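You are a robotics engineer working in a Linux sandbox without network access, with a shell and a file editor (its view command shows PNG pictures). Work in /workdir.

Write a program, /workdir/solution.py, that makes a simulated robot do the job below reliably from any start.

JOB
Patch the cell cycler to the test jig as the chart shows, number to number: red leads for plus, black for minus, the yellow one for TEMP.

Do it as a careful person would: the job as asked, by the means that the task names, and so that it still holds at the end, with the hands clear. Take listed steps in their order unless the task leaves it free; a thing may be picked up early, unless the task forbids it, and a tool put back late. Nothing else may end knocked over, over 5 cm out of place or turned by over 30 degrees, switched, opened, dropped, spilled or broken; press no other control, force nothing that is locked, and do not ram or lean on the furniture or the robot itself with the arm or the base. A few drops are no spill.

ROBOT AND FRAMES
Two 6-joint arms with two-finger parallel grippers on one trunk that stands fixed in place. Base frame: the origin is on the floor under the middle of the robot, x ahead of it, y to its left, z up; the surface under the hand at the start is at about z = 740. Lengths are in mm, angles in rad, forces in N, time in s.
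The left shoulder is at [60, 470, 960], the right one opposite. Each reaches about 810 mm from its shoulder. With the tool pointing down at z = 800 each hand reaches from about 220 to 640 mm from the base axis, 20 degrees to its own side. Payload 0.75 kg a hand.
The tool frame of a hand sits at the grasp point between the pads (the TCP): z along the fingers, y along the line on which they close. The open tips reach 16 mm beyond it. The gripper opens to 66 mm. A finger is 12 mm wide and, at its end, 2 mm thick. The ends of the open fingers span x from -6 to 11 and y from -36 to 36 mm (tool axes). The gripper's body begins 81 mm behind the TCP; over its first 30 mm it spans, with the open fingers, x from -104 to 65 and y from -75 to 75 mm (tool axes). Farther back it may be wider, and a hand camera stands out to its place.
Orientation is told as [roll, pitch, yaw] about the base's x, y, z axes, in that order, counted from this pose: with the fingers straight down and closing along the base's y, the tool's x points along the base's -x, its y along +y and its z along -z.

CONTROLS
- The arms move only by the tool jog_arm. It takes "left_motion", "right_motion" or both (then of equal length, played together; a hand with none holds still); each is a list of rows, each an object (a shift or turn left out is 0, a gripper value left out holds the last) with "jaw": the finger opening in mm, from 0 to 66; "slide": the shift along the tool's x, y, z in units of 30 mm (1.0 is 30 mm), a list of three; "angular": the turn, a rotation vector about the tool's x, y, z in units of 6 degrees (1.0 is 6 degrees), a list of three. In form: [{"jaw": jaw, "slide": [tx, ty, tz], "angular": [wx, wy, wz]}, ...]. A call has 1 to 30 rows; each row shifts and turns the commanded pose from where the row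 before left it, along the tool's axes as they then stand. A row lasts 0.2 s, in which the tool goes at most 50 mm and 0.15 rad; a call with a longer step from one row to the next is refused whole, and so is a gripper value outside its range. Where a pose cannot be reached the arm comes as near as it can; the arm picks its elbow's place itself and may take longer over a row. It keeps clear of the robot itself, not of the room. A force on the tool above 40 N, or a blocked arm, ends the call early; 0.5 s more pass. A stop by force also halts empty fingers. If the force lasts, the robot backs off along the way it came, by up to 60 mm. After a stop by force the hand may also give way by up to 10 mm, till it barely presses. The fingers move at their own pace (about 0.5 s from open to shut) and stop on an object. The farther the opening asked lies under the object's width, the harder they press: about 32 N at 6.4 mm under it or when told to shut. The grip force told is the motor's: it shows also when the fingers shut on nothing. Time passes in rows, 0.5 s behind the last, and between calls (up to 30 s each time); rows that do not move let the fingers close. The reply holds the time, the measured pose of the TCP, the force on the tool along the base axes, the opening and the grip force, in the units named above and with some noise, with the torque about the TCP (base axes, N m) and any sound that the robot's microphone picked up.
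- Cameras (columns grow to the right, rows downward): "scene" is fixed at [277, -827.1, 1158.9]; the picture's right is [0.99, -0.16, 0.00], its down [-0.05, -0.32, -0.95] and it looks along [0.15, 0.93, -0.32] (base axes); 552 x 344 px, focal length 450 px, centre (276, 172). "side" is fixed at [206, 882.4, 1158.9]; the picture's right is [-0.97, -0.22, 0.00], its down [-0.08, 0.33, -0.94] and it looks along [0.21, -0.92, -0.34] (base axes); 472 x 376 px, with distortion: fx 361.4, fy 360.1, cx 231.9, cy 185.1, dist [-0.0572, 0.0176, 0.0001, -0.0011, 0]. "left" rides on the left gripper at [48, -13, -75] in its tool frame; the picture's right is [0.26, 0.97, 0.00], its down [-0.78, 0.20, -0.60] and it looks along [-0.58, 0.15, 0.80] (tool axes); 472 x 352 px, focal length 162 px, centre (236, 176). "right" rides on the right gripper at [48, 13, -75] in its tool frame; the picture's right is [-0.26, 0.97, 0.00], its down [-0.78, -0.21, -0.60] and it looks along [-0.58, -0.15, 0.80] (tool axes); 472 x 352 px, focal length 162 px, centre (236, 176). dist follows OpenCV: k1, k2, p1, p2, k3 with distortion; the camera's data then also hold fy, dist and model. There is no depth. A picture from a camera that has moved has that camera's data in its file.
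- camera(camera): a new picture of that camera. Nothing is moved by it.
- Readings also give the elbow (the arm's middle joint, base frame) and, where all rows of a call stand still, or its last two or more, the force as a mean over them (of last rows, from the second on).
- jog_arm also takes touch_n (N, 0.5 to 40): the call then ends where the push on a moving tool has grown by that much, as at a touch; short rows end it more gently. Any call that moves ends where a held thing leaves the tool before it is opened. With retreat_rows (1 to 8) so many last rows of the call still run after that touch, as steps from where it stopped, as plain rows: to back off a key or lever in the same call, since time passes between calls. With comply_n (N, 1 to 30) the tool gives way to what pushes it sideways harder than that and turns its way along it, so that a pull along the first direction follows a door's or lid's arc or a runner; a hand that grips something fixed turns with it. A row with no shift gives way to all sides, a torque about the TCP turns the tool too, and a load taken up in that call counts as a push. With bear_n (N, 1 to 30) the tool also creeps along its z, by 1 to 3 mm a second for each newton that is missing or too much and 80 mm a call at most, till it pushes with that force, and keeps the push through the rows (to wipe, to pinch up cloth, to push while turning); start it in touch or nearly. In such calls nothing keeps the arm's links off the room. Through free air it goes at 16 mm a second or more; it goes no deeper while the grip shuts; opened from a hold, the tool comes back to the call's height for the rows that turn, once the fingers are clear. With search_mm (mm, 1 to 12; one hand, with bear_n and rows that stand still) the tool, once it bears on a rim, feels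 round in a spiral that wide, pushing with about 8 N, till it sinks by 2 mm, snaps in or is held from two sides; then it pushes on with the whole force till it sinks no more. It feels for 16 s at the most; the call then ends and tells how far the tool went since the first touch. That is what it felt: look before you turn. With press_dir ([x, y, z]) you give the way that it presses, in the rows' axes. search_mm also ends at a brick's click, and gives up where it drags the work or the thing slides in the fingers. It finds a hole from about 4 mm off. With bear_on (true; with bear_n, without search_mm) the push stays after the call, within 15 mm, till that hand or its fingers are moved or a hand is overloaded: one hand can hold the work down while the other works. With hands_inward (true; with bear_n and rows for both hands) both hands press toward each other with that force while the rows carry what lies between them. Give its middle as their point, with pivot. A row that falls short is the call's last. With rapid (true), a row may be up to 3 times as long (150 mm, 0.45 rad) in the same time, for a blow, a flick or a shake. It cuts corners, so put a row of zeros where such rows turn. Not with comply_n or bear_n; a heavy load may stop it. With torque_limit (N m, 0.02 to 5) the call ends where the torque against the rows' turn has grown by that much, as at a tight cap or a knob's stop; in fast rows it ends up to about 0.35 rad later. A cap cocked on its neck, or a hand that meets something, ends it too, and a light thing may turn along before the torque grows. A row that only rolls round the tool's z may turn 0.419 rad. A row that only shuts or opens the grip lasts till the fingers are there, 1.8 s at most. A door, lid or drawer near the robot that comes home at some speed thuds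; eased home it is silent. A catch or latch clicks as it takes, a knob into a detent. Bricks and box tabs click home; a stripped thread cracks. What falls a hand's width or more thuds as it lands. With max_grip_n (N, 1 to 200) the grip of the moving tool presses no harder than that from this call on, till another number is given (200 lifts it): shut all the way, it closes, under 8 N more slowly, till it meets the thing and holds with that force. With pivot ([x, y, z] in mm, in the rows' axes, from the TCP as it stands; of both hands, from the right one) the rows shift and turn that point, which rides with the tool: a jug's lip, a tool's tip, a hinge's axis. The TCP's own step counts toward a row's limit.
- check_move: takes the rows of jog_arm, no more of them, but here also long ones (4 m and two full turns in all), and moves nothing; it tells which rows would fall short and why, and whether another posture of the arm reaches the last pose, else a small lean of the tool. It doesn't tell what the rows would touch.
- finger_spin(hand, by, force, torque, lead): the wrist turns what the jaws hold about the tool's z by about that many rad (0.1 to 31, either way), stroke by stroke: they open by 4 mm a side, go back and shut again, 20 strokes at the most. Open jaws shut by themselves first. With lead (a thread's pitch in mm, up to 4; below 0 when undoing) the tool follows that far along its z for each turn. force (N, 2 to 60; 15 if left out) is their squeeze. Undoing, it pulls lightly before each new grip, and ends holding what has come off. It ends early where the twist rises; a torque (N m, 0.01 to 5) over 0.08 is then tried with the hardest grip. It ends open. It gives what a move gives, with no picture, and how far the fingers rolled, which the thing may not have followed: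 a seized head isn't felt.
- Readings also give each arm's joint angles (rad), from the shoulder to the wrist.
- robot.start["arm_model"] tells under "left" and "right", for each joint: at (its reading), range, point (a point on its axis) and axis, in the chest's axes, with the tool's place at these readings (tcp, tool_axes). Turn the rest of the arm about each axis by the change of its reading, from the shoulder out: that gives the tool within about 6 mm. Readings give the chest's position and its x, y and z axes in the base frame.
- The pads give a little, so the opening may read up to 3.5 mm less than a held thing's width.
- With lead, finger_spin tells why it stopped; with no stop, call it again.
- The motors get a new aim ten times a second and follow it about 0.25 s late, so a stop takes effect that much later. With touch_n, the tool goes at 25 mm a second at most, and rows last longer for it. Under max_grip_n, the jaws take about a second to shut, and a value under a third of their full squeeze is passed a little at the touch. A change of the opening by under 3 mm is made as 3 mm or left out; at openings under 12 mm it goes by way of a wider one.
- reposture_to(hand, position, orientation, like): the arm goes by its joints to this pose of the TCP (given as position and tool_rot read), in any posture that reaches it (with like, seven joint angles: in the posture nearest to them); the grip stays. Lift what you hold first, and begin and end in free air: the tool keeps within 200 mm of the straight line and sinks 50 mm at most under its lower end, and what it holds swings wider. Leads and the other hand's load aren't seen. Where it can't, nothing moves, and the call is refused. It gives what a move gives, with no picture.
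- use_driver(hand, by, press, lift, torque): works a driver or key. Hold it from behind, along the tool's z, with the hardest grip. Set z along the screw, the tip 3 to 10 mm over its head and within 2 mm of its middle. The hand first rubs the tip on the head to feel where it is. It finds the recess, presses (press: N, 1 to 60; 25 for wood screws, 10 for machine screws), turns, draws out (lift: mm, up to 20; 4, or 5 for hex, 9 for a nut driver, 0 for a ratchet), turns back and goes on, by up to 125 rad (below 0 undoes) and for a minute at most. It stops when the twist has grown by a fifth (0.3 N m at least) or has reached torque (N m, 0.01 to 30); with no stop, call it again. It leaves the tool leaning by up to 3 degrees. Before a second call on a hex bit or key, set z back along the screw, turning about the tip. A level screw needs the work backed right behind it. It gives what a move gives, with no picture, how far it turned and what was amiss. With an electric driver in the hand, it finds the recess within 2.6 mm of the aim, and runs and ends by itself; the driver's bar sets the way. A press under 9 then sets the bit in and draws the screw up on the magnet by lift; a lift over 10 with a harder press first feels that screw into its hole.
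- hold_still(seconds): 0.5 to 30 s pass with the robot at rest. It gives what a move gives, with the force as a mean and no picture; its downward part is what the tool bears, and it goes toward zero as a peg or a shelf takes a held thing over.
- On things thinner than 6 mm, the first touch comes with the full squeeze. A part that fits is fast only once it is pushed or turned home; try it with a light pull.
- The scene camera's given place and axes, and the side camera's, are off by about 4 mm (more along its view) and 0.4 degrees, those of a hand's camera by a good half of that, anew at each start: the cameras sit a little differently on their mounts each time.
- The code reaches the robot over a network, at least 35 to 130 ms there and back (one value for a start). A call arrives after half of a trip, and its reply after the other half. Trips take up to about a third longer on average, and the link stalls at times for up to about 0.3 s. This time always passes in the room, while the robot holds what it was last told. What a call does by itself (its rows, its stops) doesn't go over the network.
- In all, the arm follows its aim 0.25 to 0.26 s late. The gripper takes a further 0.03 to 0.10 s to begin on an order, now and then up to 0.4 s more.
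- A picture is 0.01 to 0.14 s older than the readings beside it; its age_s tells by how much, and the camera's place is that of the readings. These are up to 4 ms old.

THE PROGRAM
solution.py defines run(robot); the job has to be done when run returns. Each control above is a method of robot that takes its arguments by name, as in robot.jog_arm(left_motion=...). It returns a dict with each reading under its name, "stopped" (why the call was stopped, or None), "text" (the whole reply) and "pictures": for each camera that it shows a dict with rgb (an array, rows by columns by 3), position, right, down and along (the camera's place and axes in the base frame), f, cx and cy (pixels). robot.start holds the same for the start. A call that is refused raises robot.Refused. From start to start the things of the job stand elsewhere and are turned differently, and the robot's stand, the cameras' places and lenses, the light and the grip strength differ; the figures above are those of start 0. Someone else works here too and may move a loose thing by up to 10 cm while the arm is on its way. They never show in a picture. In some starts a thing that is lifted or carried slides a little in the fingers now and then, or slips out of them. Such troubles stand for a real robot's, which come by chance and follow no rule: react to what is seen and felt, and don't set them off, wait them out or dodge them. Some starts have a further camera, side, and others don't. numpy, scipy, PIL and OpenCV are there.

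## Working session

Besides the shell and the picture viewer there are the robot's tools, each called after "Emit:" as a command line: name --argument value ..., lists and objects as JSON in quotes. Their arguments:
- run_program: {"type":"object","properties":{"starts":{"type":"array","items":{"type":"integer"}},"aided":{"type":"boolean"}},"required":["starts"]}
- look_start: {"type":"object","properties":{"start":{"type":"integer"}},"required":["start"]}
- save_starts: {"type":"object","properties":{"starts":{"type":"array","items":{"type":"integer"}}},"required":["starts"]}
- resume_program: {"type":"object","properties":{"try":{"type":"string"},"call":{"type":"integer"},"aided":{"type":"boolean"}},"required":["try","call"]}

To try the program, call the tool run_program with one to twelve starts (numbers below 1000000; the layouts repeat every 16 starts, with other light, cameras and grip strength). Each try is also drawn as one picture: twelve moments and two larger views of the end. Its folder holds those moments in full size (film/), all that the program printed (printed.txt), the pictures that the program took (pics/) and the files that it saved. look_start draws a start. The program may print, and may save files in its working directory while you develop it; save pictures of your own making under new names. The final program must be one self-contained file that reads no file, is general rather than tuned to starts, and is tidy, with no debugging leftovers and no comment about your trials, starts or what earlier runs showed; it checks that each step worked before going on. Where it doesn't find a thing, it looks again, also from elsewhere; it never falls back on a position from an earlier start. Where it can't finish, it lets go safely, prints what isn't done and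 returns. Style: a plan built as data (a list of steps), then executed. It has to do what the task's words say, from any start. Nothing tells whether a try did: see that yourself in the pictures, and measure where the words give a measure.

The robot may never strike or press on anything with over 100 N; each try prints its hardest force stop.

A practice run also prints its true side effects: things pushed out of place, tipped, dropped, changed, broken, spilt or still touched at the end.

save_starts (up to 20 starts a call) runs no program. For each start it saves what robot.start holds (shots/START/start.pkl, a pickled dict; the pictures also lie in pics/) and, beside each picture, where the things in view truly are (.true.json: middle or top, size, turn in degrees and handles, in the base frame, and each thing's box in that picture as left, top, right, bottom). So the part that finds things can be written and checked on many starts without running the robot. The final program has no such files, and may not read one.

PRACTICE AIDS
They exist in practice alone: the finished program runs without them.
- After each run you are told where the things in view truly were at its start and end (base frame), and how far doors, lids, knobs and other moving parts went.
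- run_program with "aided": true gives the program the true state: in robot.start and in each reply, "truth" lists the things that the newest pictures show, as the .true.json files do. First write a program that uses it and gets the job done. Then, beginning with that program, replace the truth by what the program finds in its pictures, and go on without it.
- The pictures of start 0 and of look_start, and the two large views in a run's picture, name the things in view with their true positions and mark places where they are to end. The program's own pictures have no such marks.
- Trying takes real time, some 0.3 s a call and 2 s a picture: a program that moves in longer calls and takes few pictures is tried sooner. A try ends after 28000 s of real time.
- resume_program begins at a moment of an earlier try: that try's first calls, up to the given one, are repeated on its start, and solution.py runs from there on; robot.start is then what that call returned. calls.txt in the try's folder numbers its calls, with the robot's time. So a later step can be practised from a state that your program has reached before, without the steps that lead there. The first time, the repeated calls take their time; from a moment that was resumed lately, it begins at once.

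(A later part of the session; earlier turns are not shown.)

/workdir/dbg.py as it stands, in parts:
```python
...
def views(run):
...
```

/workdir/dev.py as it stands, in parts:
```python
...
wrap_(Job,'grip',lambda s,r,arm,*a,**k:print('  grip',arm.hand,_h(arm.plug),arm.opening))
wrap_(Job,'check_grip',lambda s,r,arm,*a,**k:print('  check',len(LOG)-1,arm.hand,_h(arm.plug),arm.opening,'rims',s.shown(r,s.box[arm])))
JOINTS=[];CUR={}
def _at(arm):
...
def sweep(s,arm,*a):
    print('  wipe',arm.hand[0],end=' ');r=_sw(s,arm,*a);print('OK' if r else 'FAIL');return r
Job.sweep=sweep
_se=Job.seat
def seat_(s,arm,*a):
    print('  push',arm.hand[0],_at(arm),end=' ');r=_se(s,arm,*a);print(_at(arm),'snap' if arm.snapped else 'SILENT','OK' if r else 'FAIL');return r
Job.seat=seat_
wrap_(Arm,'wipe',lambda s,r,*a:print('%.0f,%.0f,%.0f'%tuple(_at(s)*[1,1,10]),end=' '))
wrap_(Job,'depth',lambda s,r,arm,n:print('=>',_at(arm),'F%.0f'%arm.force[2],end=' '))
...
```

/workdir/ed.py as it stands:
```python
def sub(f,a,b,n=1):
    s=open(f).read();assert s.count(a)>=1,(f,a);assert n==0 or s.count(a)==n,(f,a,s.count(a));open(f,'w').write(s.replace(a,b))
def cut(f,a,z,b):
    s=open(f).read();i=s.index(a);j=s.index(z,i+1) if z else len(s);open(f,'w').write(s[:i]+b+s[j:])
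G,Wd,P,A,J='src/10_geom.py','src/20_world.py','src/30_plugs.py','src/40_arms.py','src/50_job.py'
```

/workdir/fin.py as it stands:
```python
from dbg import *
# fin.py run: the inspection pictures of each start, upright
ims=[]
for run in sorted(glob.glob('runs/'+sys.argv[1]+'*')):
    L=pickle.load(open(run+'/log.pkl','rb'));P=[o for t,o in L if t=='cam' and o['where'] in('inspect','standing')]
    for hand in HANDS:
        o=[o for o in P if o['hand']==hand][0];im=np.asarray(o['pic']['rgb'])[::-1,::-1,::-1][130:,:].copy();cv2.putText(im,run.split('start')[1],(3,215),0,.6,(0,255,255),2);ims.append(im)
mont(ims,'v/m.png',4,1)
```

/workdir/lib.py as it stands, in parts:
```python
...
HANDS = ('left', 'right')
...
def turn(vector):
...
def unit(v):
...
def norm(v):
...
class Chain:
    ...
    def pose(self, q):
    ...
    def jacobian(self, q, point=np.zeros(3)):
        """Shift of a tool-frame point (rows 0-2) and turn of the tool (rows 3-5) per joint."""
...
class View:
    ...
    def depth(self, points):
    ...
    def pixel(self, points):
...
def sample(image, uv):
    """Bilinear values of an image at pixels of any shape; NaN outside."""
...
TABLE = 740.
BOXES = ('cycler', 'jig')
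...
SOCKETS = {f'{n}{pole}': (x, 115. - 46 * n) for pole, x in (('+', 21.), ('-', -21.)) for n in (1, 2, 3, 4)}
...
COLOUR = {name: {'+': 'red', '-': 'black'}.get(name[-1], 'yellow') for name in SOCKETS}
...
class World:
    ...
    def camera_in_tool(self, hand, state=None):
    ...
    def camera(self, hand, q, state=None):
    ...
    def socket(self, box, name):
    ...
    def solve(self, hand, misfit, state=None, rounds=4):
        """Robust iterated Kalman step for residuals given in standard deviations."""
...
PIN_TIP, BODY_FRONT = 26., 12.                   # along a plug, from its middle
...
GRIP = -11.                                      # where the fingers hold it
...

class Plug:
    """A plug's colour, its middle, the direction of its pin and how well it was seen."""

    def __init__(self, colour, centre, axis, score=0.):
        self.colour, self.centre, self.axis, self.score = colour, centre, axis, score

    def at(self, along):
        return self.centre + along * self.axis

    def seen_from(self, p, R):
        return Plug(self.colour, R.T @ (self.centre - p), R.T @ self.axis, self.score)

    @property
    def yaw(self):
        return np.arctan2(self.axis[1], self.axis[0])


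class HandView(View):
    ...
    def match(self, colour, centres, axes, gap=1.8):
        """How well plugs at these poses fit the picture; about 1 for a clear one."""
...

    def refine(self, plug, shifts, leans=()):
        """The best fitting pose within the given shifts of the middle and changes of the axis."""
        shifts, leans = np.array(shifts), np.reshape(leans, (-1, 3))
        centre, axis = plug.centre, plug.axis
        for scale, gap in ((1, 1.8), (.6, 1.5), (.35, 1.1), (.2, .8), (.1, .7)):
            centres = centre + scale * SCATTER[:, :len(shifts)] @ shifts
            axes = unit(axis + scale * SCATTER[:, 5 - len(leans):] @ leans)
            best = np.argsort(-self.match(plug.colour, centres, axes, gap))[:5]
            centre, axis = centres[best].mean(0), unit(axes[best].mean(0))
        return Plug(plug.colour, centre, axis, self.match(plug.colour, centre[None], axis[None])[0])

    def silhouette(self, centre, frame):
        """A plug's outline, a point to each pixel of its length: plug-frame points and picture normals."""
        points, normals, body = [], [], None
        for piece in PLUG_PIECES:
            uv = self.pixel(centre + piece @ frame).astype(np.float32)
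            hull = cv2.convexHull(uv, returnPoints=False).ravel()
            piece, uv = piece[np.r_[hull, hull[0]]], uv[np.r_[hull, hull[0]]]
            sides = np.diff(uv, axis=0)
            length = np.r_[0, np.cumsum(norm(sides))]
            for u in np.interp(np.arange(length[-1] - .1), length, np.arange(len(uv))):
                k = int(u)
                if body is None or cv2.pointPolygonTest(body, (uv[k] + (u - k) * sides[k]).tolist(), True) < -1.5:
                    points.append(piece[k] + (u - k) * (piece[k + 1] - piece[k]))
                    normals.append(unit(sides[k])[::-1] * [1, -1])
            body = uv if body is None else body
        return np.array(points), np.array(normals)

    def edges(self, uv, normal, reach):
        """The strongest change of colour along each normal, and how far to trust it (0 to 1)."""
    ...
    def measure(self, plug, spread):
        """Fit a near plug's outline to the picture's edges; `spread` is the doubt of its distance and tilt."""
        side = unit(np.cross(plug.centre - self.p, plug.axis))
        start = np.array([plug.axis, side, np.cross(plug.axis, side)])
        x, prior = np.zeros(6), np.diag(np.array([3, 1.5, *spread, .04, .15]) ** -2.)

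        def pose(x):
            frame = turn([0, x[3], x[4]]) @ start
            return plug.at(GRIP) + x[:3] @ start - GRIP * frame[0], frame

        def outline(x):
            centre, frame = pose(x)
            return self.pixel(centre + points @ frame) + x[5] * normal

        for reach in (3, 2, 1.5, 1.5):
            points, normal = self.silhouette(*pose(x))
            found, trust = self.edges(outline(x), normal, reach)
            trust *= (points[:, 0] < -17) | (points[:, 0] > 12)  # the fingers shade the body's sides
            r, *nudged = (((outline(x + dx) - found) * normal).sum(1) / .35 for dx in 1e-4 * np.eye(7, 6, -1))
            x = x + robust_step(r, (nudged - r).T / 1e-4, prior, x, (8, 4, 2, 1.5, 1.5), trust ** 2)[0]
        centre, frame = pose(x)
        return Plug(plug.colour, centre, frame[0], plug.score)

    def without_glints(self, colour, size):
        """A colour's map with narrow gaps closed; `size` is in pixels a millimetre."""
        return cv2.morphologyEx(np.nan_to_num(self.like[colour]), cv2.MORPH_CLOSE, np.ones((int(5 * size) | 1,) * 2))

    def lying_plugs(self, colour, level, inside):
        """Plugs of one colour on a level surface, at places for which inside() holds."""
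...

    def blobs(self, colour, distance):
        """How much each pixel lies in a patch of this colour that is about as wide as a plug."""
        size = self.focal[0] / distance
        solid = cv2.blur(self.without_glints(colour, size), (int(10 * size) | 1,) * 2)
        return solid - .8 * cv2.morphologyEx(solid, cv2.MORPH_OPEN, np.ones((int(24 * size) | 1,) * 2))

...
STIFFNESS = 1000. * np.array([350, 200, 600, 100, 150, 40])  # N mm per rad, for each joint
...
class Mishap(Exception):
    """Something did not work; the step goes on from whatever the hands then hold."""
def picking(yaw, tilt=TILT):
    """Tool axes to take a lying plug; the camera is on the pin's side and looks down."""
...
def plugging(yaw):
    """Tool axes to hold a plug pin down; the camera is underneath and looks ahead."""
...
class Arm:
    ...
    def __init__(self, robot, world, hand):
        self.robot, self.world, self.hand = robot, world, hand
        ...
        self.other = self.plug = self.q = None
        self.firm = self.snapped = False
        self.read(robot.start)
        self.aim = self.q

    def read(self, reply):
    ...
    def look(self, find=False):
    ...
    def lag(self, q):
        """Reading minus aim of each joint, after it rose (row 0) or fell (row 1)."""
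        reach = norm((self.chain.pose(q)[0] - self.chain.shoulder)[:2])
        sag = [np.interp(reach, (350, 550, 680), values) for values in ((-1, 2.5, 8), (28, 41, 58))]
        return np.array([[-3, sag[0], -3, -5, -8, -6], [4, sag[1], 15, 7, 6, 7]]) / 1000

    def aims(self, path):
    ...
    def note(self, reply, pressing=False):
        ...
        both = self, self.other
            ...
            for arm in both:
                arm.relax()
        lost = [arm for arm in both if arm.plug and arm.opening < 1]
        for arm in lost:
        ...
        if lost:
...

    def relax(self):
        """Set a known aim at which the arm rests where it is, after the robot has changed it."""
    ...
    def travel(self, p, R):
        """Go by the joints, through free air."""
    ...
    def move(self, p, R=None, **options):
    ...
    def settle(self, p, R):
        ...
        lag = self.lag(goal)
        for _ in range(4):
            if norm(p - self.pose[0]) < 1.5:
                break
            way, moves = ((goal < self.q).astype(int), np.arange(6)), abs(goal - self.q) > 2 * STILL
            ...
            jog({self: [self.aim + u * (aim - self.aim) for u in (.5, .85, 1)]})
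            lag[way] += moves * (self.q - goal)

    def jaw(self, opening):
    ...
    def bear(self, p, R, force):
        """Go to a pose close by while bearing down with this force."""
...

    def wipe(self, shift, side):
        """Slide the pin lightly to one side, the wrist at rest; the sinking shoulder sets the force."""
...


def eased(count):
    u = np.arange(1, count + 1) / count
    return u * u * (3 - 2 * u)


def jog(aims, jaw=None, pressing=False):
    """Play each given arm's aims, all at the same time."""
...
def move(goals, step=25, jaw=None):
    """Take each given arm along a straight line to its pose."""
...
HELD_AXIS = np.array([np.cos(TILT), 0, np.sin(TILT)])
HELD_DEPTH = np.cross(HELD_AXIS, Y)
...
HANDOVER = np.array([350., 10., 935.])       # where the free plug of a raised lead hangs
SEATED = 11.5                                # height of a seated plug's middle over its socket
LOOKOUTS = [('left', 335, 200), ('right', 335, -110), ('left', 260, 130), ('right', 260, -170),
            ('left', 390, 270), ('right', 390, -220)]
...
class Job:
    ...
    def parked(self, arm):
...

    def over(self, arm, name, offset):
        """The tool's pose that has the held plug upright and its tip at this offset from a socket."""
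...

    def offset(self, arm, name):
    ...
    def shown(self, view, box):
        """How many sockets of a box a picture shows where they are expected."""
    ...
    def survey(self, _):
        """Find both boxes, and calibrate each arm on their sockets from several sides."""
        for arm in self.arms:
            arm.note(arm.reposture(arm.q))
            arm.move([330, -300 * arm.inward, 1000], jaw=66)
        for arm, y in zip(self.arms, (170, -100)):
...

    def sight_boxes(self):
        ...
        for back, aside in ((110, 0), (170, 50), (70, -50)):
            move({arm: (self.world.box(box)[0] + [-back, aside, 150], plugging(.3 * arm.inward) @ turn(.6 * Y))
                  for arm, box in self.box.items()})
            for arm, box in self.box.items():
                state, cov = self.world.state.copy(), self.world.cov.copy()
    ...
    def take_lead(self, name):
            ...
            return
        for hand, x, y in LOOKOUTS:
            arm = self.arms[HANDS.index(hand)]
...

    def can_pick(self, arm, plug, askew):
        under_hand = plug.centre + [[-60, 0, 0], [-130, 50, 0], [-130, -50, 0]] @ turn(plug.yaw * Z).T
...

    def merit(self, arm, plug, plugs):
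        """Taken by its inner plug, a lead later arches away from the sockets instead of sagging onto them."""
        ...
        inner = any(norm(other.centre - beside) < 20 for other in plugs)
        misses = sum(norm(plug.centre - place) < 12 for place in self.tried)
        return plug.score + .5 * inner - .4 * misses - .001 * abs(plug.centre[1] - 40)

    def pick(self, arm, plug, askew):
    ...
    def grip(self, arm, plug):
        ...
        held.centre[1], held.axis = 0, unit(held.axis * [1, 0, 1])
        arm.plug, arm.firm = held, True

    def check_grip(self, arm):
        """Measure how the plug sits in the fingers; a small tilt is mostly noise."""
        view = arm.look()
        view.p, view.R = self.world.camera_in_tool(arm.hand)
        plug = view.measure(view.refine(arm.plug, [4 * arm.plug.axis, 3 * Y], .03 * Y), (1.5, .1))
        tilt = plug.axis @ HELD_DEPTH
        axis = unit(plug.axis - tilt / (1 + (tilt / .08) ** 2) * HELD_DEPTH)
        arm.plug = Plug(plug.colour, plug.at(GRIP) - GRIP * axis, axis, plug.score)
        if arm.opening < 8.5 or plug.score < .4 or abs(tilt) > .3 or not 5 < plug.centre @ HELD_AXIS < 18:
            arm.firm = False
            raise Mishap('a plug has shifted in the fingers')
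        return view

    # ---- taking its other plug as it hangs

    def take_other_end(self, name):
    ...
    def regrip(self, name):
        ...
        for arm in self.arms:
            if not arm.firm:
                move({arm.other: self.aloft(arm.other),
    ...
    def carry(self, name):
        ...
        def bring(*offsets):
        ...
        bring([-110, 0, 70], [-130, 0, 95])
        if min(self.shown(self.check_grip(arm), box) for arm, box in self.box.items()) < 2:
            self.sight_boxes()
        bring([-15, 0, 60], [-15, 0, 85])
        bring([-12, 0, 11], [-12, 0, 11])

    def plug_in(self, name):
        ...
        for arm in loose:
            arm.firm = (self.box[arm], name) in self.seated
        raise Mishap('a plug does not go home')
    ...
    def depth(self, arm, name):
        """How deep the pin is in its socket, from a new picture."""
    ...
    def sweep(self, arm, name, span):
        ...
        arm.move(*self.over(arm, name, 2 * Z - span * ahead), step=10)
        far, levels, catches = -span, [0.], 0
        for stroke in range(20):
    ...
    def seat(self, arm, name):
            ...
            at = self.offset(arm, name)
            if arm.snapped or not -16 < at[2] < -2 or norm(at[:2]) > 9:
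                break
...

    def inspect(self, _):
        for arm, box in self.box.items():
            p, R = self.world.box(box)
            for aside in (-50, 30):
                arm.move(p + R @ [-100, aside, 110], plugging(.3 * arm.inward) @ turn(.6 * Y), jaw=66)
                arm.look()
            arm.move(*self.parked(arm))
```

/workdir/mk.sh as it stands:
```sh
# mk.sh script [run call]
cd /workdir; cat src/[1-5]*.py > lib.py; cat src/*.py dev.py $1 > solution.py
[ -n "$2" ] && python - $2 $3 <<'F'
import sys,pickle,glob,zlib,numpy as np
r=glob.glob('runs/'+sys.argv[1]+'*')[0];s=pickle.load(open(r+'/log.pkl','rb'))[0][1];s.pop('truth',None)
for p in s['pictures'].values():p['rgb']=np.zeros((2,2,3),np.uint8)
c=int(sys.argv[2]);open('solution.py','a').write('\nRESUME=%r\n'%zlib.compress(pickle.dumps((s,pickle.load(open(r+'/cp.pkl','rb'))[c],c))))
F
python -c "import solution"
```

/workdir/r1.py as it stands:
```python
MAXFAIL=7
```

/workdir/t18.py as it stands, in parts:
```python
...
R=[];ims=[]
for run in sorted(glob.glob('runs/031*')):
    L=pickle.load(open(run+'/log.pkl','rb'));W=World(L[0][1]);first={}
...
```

```bash
cd /workdir && python fin.py 031 && ls runs/031_start3 && cat show.py wj.py mont.py && sed -n 1,60p runs/031_start12/printed.txt | cut -c1-260
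```

```text
calls.txt
cp.pkl
film
film.png
joints.pkl
log.pkl
pics
printed.txt
solution.py
from dbg import *
# show.py run cols scale idx... (c suffix: crop round the fingers)
run=glob.glob('runs/'+sys.argv[1]+'*')[0];L=pickle.load(open(run+'/log.pkl','rb'));W=World(L[0][1]);ims=[]
if len(sys.argv)==2:
    print(' '.join('%d:%s'%(i,(o['hand'][0]+'.'+o['where'][:9]) if t=='cam' else o['name']) for i,(t,o) in enumerate(L) if t in('cam','fixed')));sys.exit()
s=float(sys.argv[3]);sel=[]
for a in sys.argv[4:]:
    c=a.endswith('!');a=a.rstrip('!')
    if a.lstrip('-').isdigit():
        a=int(a);sel.append(([i for i,(t,o) in enumerate(L) if t in('cam','fixed')][a] if a<0 else a,c))
    else:sel+=[(i,c) for i,(t,o) in enumerate(L) if t in('cam','fixed') and a in (o.get('where'),o.get('name'))]
for i,c in sel:
    t,o=L[i]
    if t=='cam':
        W.state=o['state'];v=View(o['pic'],W.camera(o['hand'],o['q']));P=[Plug(**p) for p in o['found']]
        if o['held']:
            p,R=W.tool(o['hand'],o['q']);h=o['held'];P.append(Plug(h['colour'],p+R@h['centre'],R@h['axis'],h['score']))
    else:v=View(o['pic']);P=[]
    v.W=W if t=='cam' else None
    if c:
        im=draw(v,P,s*3);im=im[int(80*3*s):int(197*3*s),int(157*3*s):int(314*3*s)].copy();cv2.putText(im,str(i),(3,12),0,.45,(0,255,255))
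    else:im=draw(v,P,s,str(i))
    ims.append(im)
mont(ims,'v/m.png',int(sys.argv[2]),1)
from dbg import *
np.set_printoptions(formatter={'float':lambda x:'%4.0f'%x})
r=glob.glob('runs/'+sys.argv[1]+'*')[0];Jn=pickle.load(open(r+'/joints.pkl','rb'));L=pickle.load(open(r+'/log.pkl','rb'));W=World(L[0][1])
h={'l':'left','r':'right'}[sys.argv[2]];R=[x for x in Jn if x[0]==h and int(sys.argv[3])<=x[1]<=int(sys.argv[4])];q0=None
for a,b in zip(R,R[1:]):
    if (a[3]==b[3]).all():continue
    p,Rm=W.chain[h].pose(b[2]);tip=p+Rm@(HELD_CENTRE+26*HELD_AXIS)
    if q0 is None:q0,t0=b[2],tip;u=unit((p-W.chain[h].shoulder)*[1,1,0]);F=np.array([u,np.cross(Z,u),Z])
    print(b[1],b[6][-3][:5],'q',1e3*(b[2]-q0),'lag',1e3*(b[2]-b[3]),'tip',10*F@(tip-t0),'F',F@b[4])
import sys, cv2, numpy as np
def mont(files, out, cols=2, s=1.0):
    ims=[cv2.imread(f) if isinstance(f,str) else f for f in files]
    ims=[cv2.resize(i,None,fx=s,fy=s,interpolation=cv2.INTER_CUBIC) for i in ims]
    h=max(i.shape[0] for i in ims); w=max(i.shape[1] for i in ims)
    rows=(len(ims)+cols-1)//cols
    M=np.zeros((rows*h,cols*w,3),np.uint8)
    for k,i in enumerate(ims):
        M[k//cols*h:k//cols*h+i.shape[0],k%cols*w:k%cols*w+i.shape[1]]=i
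        if isinstance(files[k],str): cv2.putText(M,files[k][-28:],(k%cols*w+3,k//cols*h+12),0,0.4,(0,255,255),1)
    cv2.imwrite(out,M)
if __name__=='__main__':
    mont(sys.argv[4:],sys.argv[1],int(sys.argv[2]),float(sys.argv[3]))
== survey survey 0 1
== 1+ take_lead 22 23
  lying 26 [([418, 326, 746], -1, 1.15), ([418, 293, 746], -1, 1.16), ([432, 196, 746], 1, 1.13), ([409, -35, 746], 9, 1.14), ([432, 163, 746], 1, 1.11), ([404, -2, 746], 9, 1.13)]
  lying 28 [([431, 164, 746], 1, 1.21)]
  lying 30 [([431, 163, 746], 1, 1.22)]
  grip left (array([ 9.4,  0. , 10.2, -0. ,  0.3]), 1.22) 9.9
== 1+ take_other_end 37 38
  hang 41 [346.1   7.8 941.5] [1.8 2.6] 1.24 [] 0.2
  follow 45 [349.8   8.5 941. ] [ 3.7  0.7 -0.4] [1.8 2.6] 1.41
  follow 47 [349.1   8.4 940.7] [ 3.3  0.9 -1.1] [0.1 2.3] 1.41
  settle 48 [-0.1 -0.1  0.8]
  grip right (array([10.2,  0. ,  3.4,  0. , -1.1]), 1.41) 10.2
== 1+ regrip 49 50
== 1+ carry 49 50
  check 51 left (array([8.2, 0.2, 8.3, 0.9, 0.1]), 0.78) 9.9 rims 9
  check 52 right (array([10.6,  0.7, -0.7,  1.1, -2.6]), 0.83) 10.2 rims 8
== 1+ plug_in 54 55
  check 55 left (array([ 8.3,  0.1,  9.7, -0.1, -0.2]), 0.79) 9.9 rims 5
  wipe l -4,-3,4 -0,2,-1 -1,-0,-6 1,1,-12 => [ 0.6 -0.1 -3.3] F6 OK
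  check 63 right (array([10. ,  0. ,  3.7,  0.5, -0.1]), 0.76) 10.2 rims 5
  wipe r -4,2,1 -1,-1,-2 -1,0,-10 0,-0,-19 => [ 0.5 -0.  -4.3] F7 OK
  push r [ 0.5 -0.  -4.3] [ -1.8  -0.2 -14.3] snap OK
  push l [-0.6 -0.1 -4.4] [ -1.   -0.2 -14.1] snap OK
== 1+ let_go 78 79
== 2+ take_lead 81 82
  lying 85 [([417, 326, 746], -1, 1.17), ([417, 293, 746], -1, 1.16), ([402, -3, 746], 9, 1.13), ([407, -36, 746], 10, 1.11)]
  lying 87 [([407, -34, 746], 8, 1.21)]
  lying 89 [([407, -35, 746], 8, 1.22)]
  grip left (array([10.4,  0. , 10.6, -0. ,  0.6]), 1.22) 10.2
== 2+ take_other_end 96 97
  hang 100 [350.    4.1 943.3] [-0.8  3.1] 1.29 [] 0.2
  follow 104 [353.4   5.1 943.1] [ 3.4  1.  -0.2] [-0.7  2.8] 1.42
  follow 106 [352.    4.7 942.9] [ 2.2  0.8 -0.8] [-0.6  3.1] 1.42
  settle 107 [-0.5 -0.4  1.1]
  grip right (array([9.9, 0. , 2.9, 0. , 0.4]), 1.42) 10.2
== 2+ regrip 108 109
== 2+ carry 108 109
  check 110 left (array([ 9.6, -0.1,  9.4, -0.3,  0.2]), 0.76) 10.2 rims 9
  check 111 right (array([10.7, -0.1,  2.6, -0.2,  0. ]), 0.83) 10.2 rims 9
== 2+ plug_in 113 114
  check 114 left (array([ 9.6, -0.1,  9. , -0.5, -0.6]), 0.87) 10.2 rims 7
  wipe l -4,-3,2 -2,1,-3 -2,-1,-9 -0,-1,-14 => [-1.  -0.3 -2.8] F5 -1,-0,-29 => [-1.8 -0.3 -6.5] F5 OK
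  check 125 right (array([10.8, -0.1,  2.7, -0.1, -0. ]), 0.8) 10.2 rims 7
  wipe r -3,3,2 -1,-1,-4 -1,0,-10 0,-0,-21 => [ 0.2 -0.3 -4.4] F7 OK
  push r [ 0.2 -0.3 -4.4] [ -1.4  -0.4 -13.8] snap OK
  push l [-2.5 -0.1 -7.3] [ -1.7  -0.  -14.4] snap OK
== 2+ let_go 140 141
== 3+ take_lead 143 144
  lying 147 [([417, 326, 746], -1, 1.18), ([417, 293, 746], -1, 1.16)]
  lying 149 [([417, 292, 746], 1, 1.21)]
  lying 151 [([417, 292, 746], 0, 1.22)]
  grip left (array([ 8.7,  0. , 10.3, -0. ,  0.7]), 1.22) 10.2
== 3+ take_other_end 159 160
  hang 163 [348.1  10.6 943.3] [1.  2.7] 1.2 [] 0.2
  follow 167 [351.5  11.7 942.5] [ 3.4  1.1 -0.9] [1.  2.6] 1.41
  follow 169 [351.   11.3 942.1] [ 3.8  0.9 -0.9] [-0.4  2.3] 1.44
  settle 171 [ 0.2  0.4 -0.2]
  grip right (array([11.2,  0. ,  3.8, -0. ,  0.1]), 1.44) 10.2
== 3+ regrip 172 173
== 3+ carry 172 173
```

View /workdir/v/m.png

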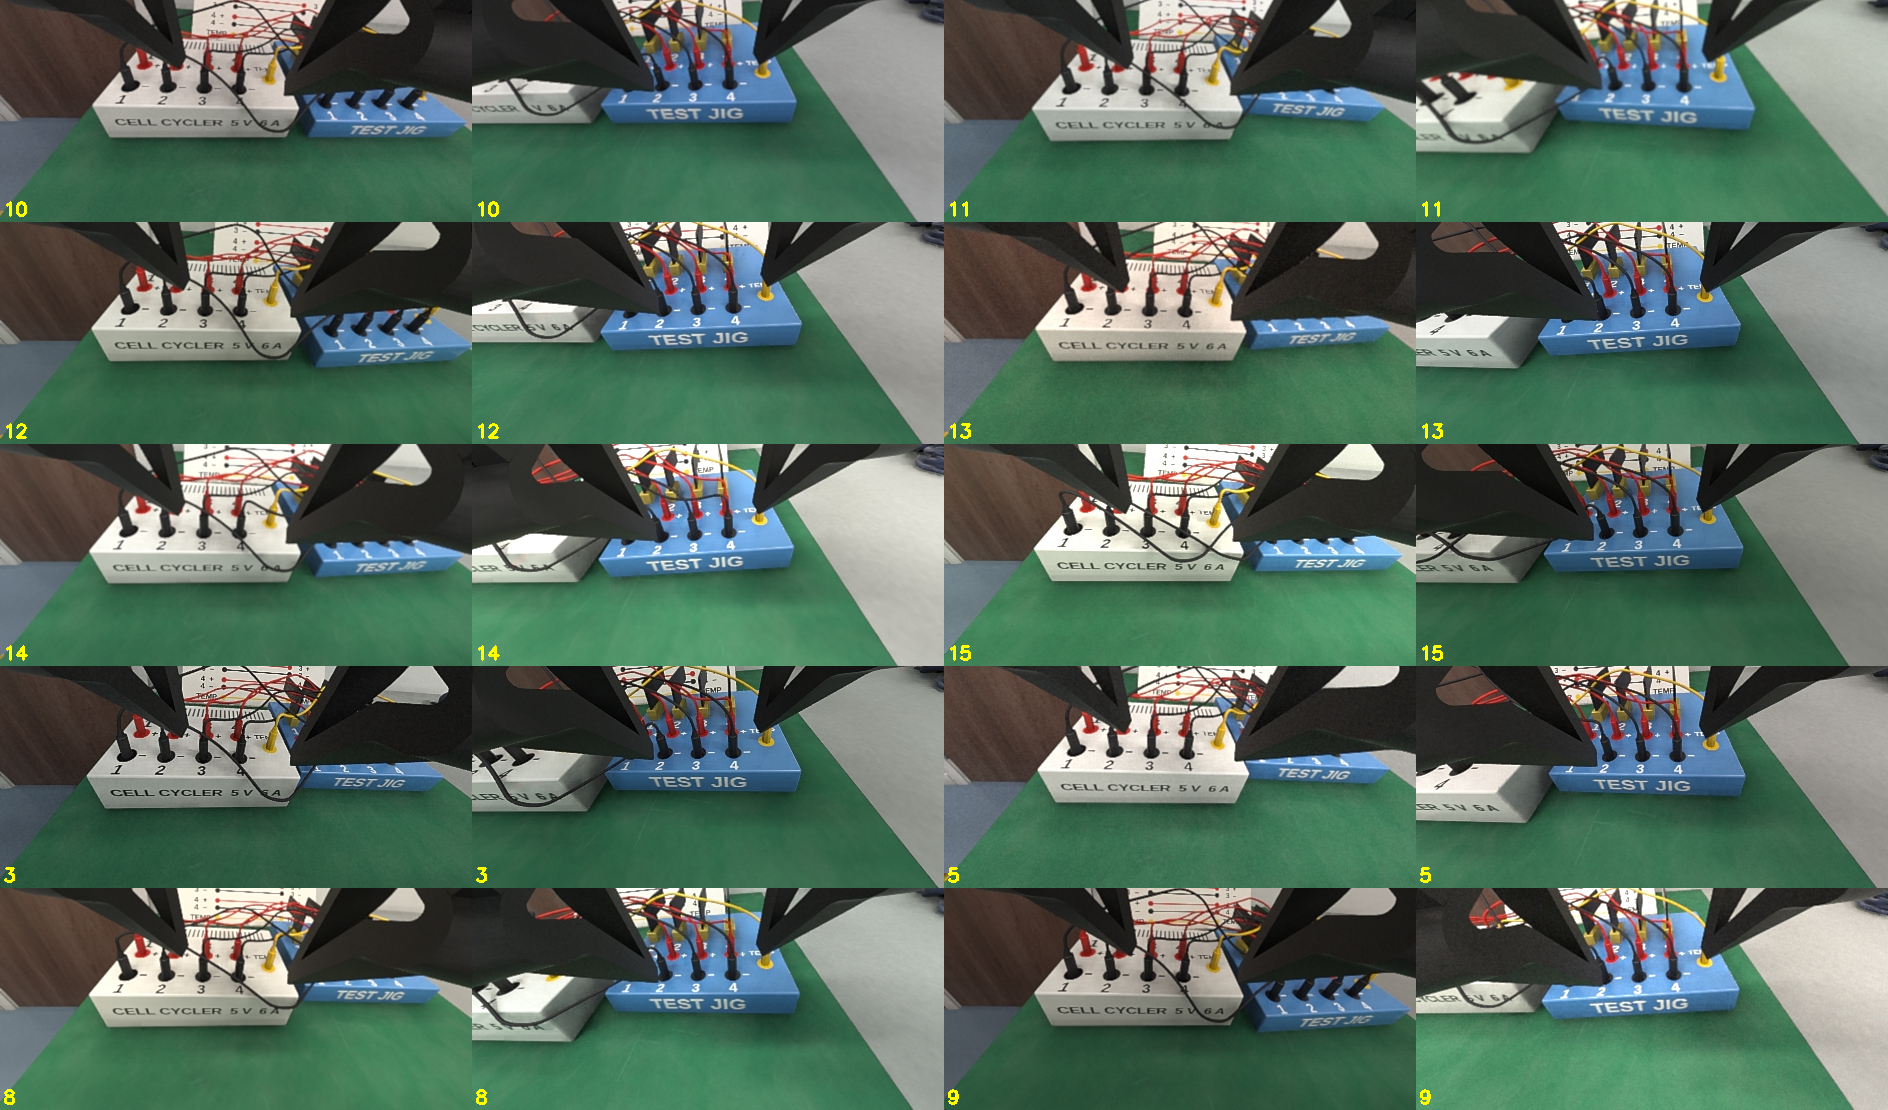

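View /workdir/start0/pics/000_scene.png

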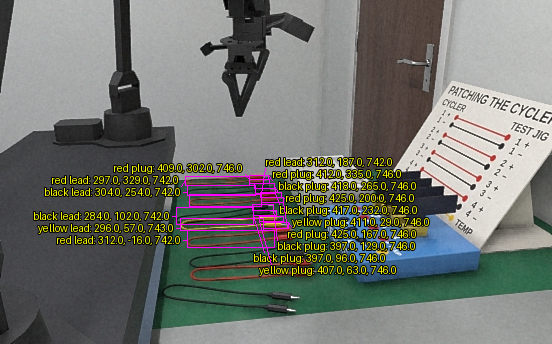

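```bash
cd /workdir && cat > e3.py <<'EOF'
from ed import *
# 1. shoulder trim
sub(A,"""        self.firm = self.snapped = False
""","""        self.faults, self.trim, self.snapped = 0, 0., False
""")
sub(A,"""        sag = [np.interp(reach, (350, 550, 680), values) for values in ((-1, 2.5, 8), (28, 41, 58))]
        return np.array([[-3, sag[0], -3, -5, -8, -6], [4, sag[1], 15, 7, 6, 7]]) / 1000
""","""        sag = [np.interp(reach, (350, 550, 680), values) + 1000 * self.trim for values in ((-1, 2.5, 8), (28, 41, 58))]
        return np.array([[-3, sag[0], -3, -5, -8, -6], [4, sag[1], 15, 7, 6, 7]]) / 1000

    def gauge(self):
        \"\"\"After the hand has sunk through free air, note how far the shoulder lags in this posture.\"\"\"
        self.trim = np.clip(self.trim + (self.q - self.aim - self.lag(self.q)[0])[1], -.015, .015)
""")
cut(A,"    def wipe(self","\n\ndef eased","""    def wipe(self, shift, stroke):
        \"\"\"Slide the pin lightly to one side, the wrist at rest; the sinking shoulder sets the force.\"\"\"
        J = self.chain.jacobian(self.q, self.plug.at(PIN_TIP))[:3, :3]
        across = unit(stroke * J[:, 0])
        aim = (self.q - np.where([stroke > 0, 1, 0, 0, 0, 0], *self.lag(self.q)))[:3]
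        aim += np.linalg.solve(J, shift + abs(stroke) * across) + 1.8 * (across - Z) @ J / STIFFNESS[:3]
        aim = np.r_[aim, self.aim[3:]]
        jog({self: [(self.aim + aim) / 2, aim]})
        self.trim += .5 * np.clip(self.force[2] - 4.6, -2, 2) * abs(J[2, 1]) / STIFFNESS[1]
""")
sub(A,"""        for _ in range(4):
            if norm(p - self.pose[0]) < 1.5:
""","""        for k in range(7):
            if norm(p - self.pose[0]) < 1.3 + .3 * k:
""")
sub(A,"lag[way] += moves * (self.q - goal)","lag[way] += .7 * moves * (self.q - goal)")
EOF
python e3.py; python wj.py 031_start12 r 60 78; grep -n -B3 -A12 MISHAP runs/031_start12/printed.txt | cut -c1-330; grep -n -B8 -A12 MISHAP runs/031_start14/printed.txt | cut -c1-330
```

```text
64 move q [   0    0    0    0    0    0] lag [   5    8   14    2    6   -0] tip [   0    0    0] F [  -7   -1    3]
65 wipe q [   4    3   -0   -6    3    2] lag [  -7    1   17   -5    2    3] tip [  -3   19  -13] F [  -8   -3    5]
66 wipe q [  -4    7   -4  -25    0   27] lag [  10    1   18  -18   -4   25] tip [  14  -27  -17] F [  -6    1    6]
67 wipe q [   1   13   -9  -34    7   32] lag [  -9    5   12   -8    6    6] tip [  21  -13  -25] F [  -4   -3    4]
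68 wipe q [  -2   16   -8  -54    2   54] lag [  11    2   18  -19   -7   22] tip [  31  -21  -33] F [  -6    2    5]
69 bear q [  -3   21  -16  -28   -2   28] lag [   2   -5    7  -19    7   19] tip [  32  -19  -57] F [  -6   -0    7]
71 bear q [  -3   27  -16  -30   -5   28] lag [  -1  -15   -6  -20   -2   16] tip [  23  -13 -100] F [   8   -1    8]
72 press q [  -3   31  -16  -41   -5   34] lag [   0  -32   -7  -32    2   19] tip [  24  -13 -113] F [   2   -0   15]
73 press q [  -3   38  -18  -33   -6   26] lag [   1  -42  -12  -27    1    9] tip [  11  -11 -159] F [   4   -1   18]
74 press q [  -3   36  -18  -26   -7   18] lag [   2   14    1   -6   -4    1] tip [  10  -11 -156] F [   6   -1    3]
208-  check 618 left (array([10.6,  0.1,  4.9, -0.3, -0.4]), 0.79) 10.2 rims 7
209-  wipe l -6,-4,12 -2,6,5 -5,-3,3 -0,6,2 -3,-4,2 2,5,4 -1,-4,6 5,5,10 2,-4,12 7,5,19 4,-4,8 8,6,2 5,-3,4 11,5,17 FAIL
210-
211:MISHAP 1- 635 636 1-: the pin did not find the hole in the cycler
212-== 1- recover 637 638
213-== 1- take_lead 641 642
214-== 1- take_other_end 641 642
215-== 1- regrip 641 642
216-  hang 646 [351.7  11.5 940.3] [  2.4 -11.9] 1.13 [] 0.2
217-  follow 650 [355.5  10.4 939.5] [ 3.8 -1.  -0.8] [ 3.3 -9. ] 1.25
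218-  follow 652 [354.2  10.7 939.3] [ 2.9 -0.8 -0.7] [  2.3 -11.6] 1.2
219-  settle 653 [-0.7  0.4  1. ]
220-  grip left (array([ 9.9,  0. ,  2.9,  0. , -2.3]), 1.2) 10.2
221-== 1- carry 654 655
222-  check 656 left (array([10.3,  0.1,  2.8,  1. , -0.3]), 0.75) 10.2 rims 9
223-  check 657 right (array([ 9.7, -0.1,  8.3,  0. , -0.1]), 0.63) 10.2 rims 8
133-== 4- plug_in 368 369
134-  check 369 left (array([ 8.2,  0.1,  8.4, -0.4, -0.8]), 0.78) 10.3 rims 8
135-  wipe l -1,-4,4 1,-3,2 1,-4,3 3,-2,2 3,-4,3 4,-4,0 4,-5,2 7,-3,1 FAIL
136-  check 381 left (array([ 8.2,  0.2,  8. , -0.4, -1.4]), 0.77) 10.3 rims 8
137-  wipe l -3,-4,-0 -1,-3,0 -0,-5,-1 0,-4,-1 1,-4,0 3,-3,0 3,-5,1 5,-2,1 6,-4,0 7,-4,1 7,-4,1 FAIL
138-  check 396 left (array([ 8.3,  0.1,  8.6, -0.7, -2. ]), 0.76) 10.3 rims 8
139-  wipe l -5,-4,-3 -3,-4,-2 -2,-5,-0 -1,-4,-0 -0,-4,-0 2,-3,-2 2,-4,1 4,-2,-1 4,-3,1 6,-4,-2 6,-4,1 8,-3,-3 8,-5,-1 9,-3,-2 FAIL
140-
141:MISHAP 4- 413 414 4-: the pin did not find the hole in the cycler
142-== 4- recover 415 416
143-== 4- take_lead 419 420
144-== 4- take_other_end 419 420
145-== 4- regrip 419 420
146-  hang 424 [357.1   8.6 955. ] [-23.9 -25.2] 1.16 [] 0.3
147-  follow 428 [359.7   7.6 952.8] [ 2.6 -1.  -2.3] [-24.  -24.6] 1.07
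148-  follow 430 [360.7   7.3 951.6] [ 3.7 -0.7 -3.7] [-26.  -24.8] 1.2
149-  settle 430 [-0.3 -0.1  0.3]
150-  grip left (array([10.9,  0. ,  3.2, -0. , -5.9]), 1.2) 9.9
151-== 4- carry 431 432
152-  check 433 left (array([11.5,  0.1,  3.4, -0.3, -2.2]), 0.83) 9.9 rims 9
153-  check 434 right (array([11.1, -0.2,  4.1,  0.1, -0. ]), 0.77) 9.9 rims 8
```

```bash
cd /workdir && cat > e4.py <<'EOF'
from ed import *
# grip fit
sub(P,"""        side = unit(np.cross(plug.centre - self.p, plug.axis))
        start = np.array([plug.axis, side, np.cross(plug.axis, side)])
        x, prior""","""        start = self.frame(plug)
        x, prior""")
sub(P,"""    def silhouette(self""","""    def frame(self, plug):
        \"\"\"A plug's axes: along it, across the line of sight, and away from the camera.\"\"\"
        side = unit(np.cross(plug.centre - self.p, plug.axis))
        return np.array([plug.axis, side, np.cross(plug.axis, side)])

    def silhouette(self""")
sub(P,"""    def without_glints(self""","""    def fit(self, plug):
        \"\"\"How much of a near plug's pin and sleeve lies on edges of the picture (0 to 1).\"\"\"
        frame = self.frame(plug)
        points, normal = self.silhouette(plug.centre, frame)
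        uv = self.pixel(plug.centre + points @ frame)
        found, trust = self.edges(uv, normal, 1.5)
        along = unit(self.pixel(plug.at(5)) - self.pixel(plug.centre))
        return np.average(trust * np.exp(-(((uv - found) * normal).sum(1) / .6) ** 2),
                          weights=beyond_body(points) * (1 + 2 * abs(normal @ along)))

    def without_glints(self""")
sub(P,"""            trust *= (points[:, 0] < -17) | (points[:, 0] > 12)  # the fingers shade the body's sides
""","""            trust *= beyond_body(points)
""")
sub(P,"""class Plug:""","""def beyond_body(points):
    \"\"\"Which plug-frame points are not on the body's sides, where the fingers cast their shade.\"\"\"
    return (points[:, 0] < -17) | (points[:, 0] > BODY_FRONT)


class Plug:""")
sub(J,"arm.plug, arm.firm = held, True","arm.plug, arm.faults = held, 0")
cut(J,"    def check_grip","    # ---- taking its other","""    def check_grip(self, arm):
        \"\"\"Measure how the plug sits in the fingers; a small tilt is mostly noise.\"\"\"
        view, held = arm.look(), arm.plug
        view.p, view.R = self.world.camera_in_tool(arm.hand)
        plug = max((view.measure(Plug(held.colour, held.at(slid), held.axis), (1.3, .1))
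                    for slid in (-6, -4, -2.5, -1, .5, 2, 4, 6)),
                   key=lambda plug: view.fit(plug) - .015 * norm(plug.centre - held.centre))
        tilt = plug.axis @ HELD_DEPTH
        axis = unit(plug.axis - tilt / (1 + (tilt / .08) ** 2) * HELD_DEPTH)
        arm.plug = Plug(plug.colour, plug.at(GRIP) - GRIP * axis, axis, view.score(plug))
        if arm.opening < 8.5 or arm.plug.score < .45 or abs(tilt) > .3 or not 5 < plug.centre @ HELD_AXIS < 18:
            arm.faults += FAULTS
            raise Mishap('a plug has shifted in the fingers')

""")
sub(P,"""    def refine(self""","""    def score(self, plug):
        return self.match(plug.colour, plug.centre[None], plug.axis[None])[0]

    def refine(self""")
sub(P,"self.match(plug.colour, centre[None], axis[None])[0])","self.score(Plug(plug.colour, centre, axis)))")
sub(J,"""LOOKOUTS = [""","""FAULTS = 2                                   # so many failures with one grip, and the plug is taken anew
LOOKOUTS = [""")
sub(J,"if not arm.firm:","if arm.faults >= FAULTS:")
sub(J,"self.shown(self.check_grip(arm), box) for arm","self.shown(arm.look(), box) for arm")
sub(J,"""        bring([-12, 0, 11], [-12, 0, 11])
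""","""        bring([-12, 0, 14], [-12, 0, 14])
        for arm in self.arms:
            arm.gauge()
""")
sub(J,"arm.firm = (self.box[arm], name) in self.seated","arm.faults += (self.box[arm], name) not in self.seated")
sub(J,"""        arm.firm = False
        raise Mishap(f'the pin""","""        arm.faults += 1
        raise Mishap(f'the pin""")
cut(J,"        far, levels, catches","    def seat","""        far, levels, catches, stuck = -span, [0.], 0, 0
        for stroke in range(24):
            before = self.offset(arm, name)
            arm.wipe(far * ahead - before + min(before[2], 0) * Z, (-1) ** stroke * (3.5 + min(stuck, 4)))
            at, level = self.offset(arm, name), np.median(levels)
            slid = abs(np.cross(ahead, at - before)[2]) > 1.5
            stuck = 0 if slid else stuck + 1
            if slid:
                levels.append(at[2])
            if slid or not stroke:
                stopped = at
            caught = at[2] < level - (1.1 if slid else .6) or stuck == 4
            if caught and abs(np.cross(ahead, at)[2]) < 3:
                far = (stopped + at) @ ahead / 2 - .7
                arm.bear(*self.over(arm, name, far * ahead + (at[2] - 2) * Z), 5 + catches)
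                if self.depth(arm, name) + level > 2.7:
                    return True
                catches, stuck = catches + 1, 0
                far -= 1.5
            far += 1
            if far > span + 1 or catches == 3:
                break
        return False

""")
sub(J,"not -16 < at[2] < -2 or","not -13.5 < at[2] < -2 or")
sub(J,"""        for arm in self.arms:
            arm.plug = None
        jog""","""        for arm in self.arms:
            arm.plug, arm.trim = None, 0.
        jog""")
sub(J,"""            arm.relax()
            if not arm.plug:""","""            arm.trim = 0.
            arm.relax()
            if not arm.plug:""")
cut(J,"        for hand, x, y in LOOKOUTS:","    def can_pick","""        for round_, (hand, x, y) in enumerate(LOOKOUTS):
            arm = self.arms[HANDS.index(hand)]
            arm.travel([x, y, 880], picking(0))
            arm.jaw(66)
            plugs = arm.look().lying_plugs(COLOUR[name], TABLE, self.world.on_table)
            ways = [(plug, askew) for plug in plugs for askew in (0, .12, -.12, .24, -.24)
                    if self.can_pick(arm, plug, askew) and (round_ > 1 or self.inner(arm, plug, plugs))]
            if ways:
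                return self.pick(arm, *max(ways, key=lambda way: self.merit(arm, way[0], plugs) - abs(way[1])))
            arm.travel(*self.parked(arm))
        raise Mishap(f'no {COLOUR[name]} lead is in sight')

""")
cut(J,"    def merit","        misses =","""    def inner(self, arm, plug, plugs):
        \"\"\"Taken by its inner plug, a lead later arches away from the sockets instead of sagging onto them.\"\"\"
        beside = plug.centre - 33 * arm.inward * np.cross(Z, plug.axis)
        return any(norm(other.centre - beside) < 20 for other in plugs)

    def merit(self, arm, plug, plugs):
""")
sub(J,".5 * inner -",".5 * self.inner(arm, plug, plugs) -")
sub('dev.py',",arm.opening,'rims',s.shown(r,s.box[arm]))",",arm.opening,'trim %.0f'%(1e3*arm.trim))")
sub('dev.py',"print('%.0f,%.0f,%.0f'%tuple(_at(s)*[1,1,10]),end=' ')","print('%.0f,%.0f,%.0f/%.0f'%(*(_at(s)*[1,1,10]),s.force[2]),end=' ')")
sub('dev.py',"print('OK' if r else 'FAIL');return r\nJob.sweep","print('OK' if r else 'FAIL','trim %.0f'%(1e3*arm.trim));return r\nJob.sweep")
EOF
python e4.py && sh mk.sh r1.py && cat > t19.py <<'EOF'
from dbg import *
def standing(v,c,colour):
    side=unit(np.cross(Z,c-v.p))
    pts=c+np.array([z*Z+t*side for z in (6,10,14,18,22,26) for t in (-2.5,0,2.5)])
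    l=sample(v.like[colour],v.pixel(pts))
    return np.nanmean(l) if np.isfinite(l).mean()>.7 else np.nan
R={}
for run in sorted(glob.glob('runs/031*')):
    txt=open(run+'/printed.txt').read().split('\n');marks=[(int(l.split()[4]),l.split()[1]) for l in txt if l.startswith('==') and 'let_go' in l]
    for v in views(run):
        w=v.o['where']
        if w not in('inspect','check_grip'):continue
        if w=='check_grip' and v.p[2]<880:continue
        box=BOXES[HANDS.index(v.o['hand'])];done=[n for i,n in marks if i<v.i]
        for n in SOCKETS:
            R.setdefault((w,box,COLOUR[n],n in done),[]).append(standing(v,v.W.socket(box,n),COLOUR[n]))
for k in sorted(R):
    a=np.array(R[k]);print(k,len(a),np.isnan(a).sum(),np.nanpercentile(a,[0,2,16,50,84,98,100]))
EOF
python t19.py
```

```text
('check_grip', 'cycler', 'black', False) 311 0 [0.   0.   0.   0.01 0.08 0.49 0.54]
('check_grip', 'cycler', 'black', True) 69 0 [0.99 1.   1.   1.   1.   1.   1.  ]
('check_grip', 'cycler', 'red', False) 100 0 [0.   0.   0.   0.   0.01 0.02 0.03]
('check_grip', 'cycler', 'red', True) 280 0 [0.34 0.6  1.   1.   1.   1.   1.  ]
('check_grip', 'cycler', 'yellow', False) 51 0 [0.   0.   0.   0.02 0.17 0.5  0.51]
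('check_grip', 'cycler', 'yellow', True) 44 0 [1. 1. 1. 1. 1. 1. 1.]
('check_grip', 'jig', 'black', False) 311 0 [0.   0.   0.02 0.1  0.19 0.45 0.54]
('check_grip', 'jig', 'black', True) 69 0 [0.91 0.94 0.97 0.99 1.   1.   1.  ]
('check_grip', 'jig', 'red', False) 100 0 [0.   0.   0.01 0.04 0.08 0.11 0.13]
('check_grip', 'jig', 'red', True) 280 0 [0.51 0.65 1.   1.   1.   1.   1.  ]
('check_grip', 'jig', 'yellow', False) 51 4 [0.   0.   0.   0.02 0.05 0.09 0.09]
('check_grip', 'jig', 'yellow', True) 44 0 [1. 1. 1. 1. 1. 1. 1.]
('inspect', 'cycler', 'black', True) 80 10 [1. 1. 1. 1. 1. 1. 1.]
('inspect', 'cycler', 'red', True) 80 10 [0.91 0.95 0.99 1.   1.   1.   1.  ]
('inspect', 'cycler', 'yellow', True) 20 10 [1. 1. 1. 1. 1. 1. 1.]
('inspect', 'jig', 'black', True) 80 11 [0.84 0.85 0.9  0.96 0.99 1.   1.  ]
('inspect', 'jig', 'red', True) 80 22 [0.92 0.93 0.96 1.   1.   1.   1.  ]
('inspect', 'jig', 'yellow', True) 20 9 [1. 1. 1. 1. 1. 1. 1.]
```

```bash
cd /workdir && cat > e5.py <<'EOF'
from ed import *
cut(J,"    def inspect",None,"""    def inspect(self, _):
        \"\"\"See that a plug of the right colour still stands in every socket.\"\"\"
        for arm, box in self.box.items():
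            unseen = {(box, name) for name in SOCKETS} & self.seated
            for back, aside in ((100, -50), (100, 30), (130, -10), (85, -90), (85, 70)):
                if unseen:
                    arm.move(*self.overlooking(arm, [-back, aside, 110]), jaw=66)
                    view = arm.look()
                    unseen = {key for key in unseen if not view.stands(COLOUR[key[1]], self.world.socket(*key))}
            self.seated -= unseen
            arm.move(*self.parked(arm))


""")
sub(J,"""    def over(self""","""    def overlooking(self, arm, offset):
        return self.world.box(self.box[arm])[0] + offset, plugging(.3 * arm.inward) @ turn(.6 * Y)

    def over(self""")
sub(J,"""            move({arm: (self.world.box(box)[0] + [-back, aside, 150], plugging(.3 * arm.inward) @ turn(.6 * Y))
                  for arm, box in self.box.items()})
""","""            move({arm: self.overlooking(arm, [-back, aside, 150]) for arm in self.arms})
""")
sub(J,"SEATED = 11.5                                # height of a seated plug's middle over its socket\n","")
sub(P,"""    def blobs(self""","""    def stands(self, colour, socket):
        \"\"\"Whether a plug of this colour stands in a socket.\"\"\"
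        body = np.mgrid[6:27:4, -2.5:3:2.5].reshape(2, -1).T @ [Z, unit(np.cross(Z, socket - self.p))]
        return np.nan_to_num(sample(self.like[colour], self.pixel(socket + body))).mean() > .7

    def blobs(self""")
EOF
python e5.py && sh mk.sh r1.py
```

```text
(no output)
```

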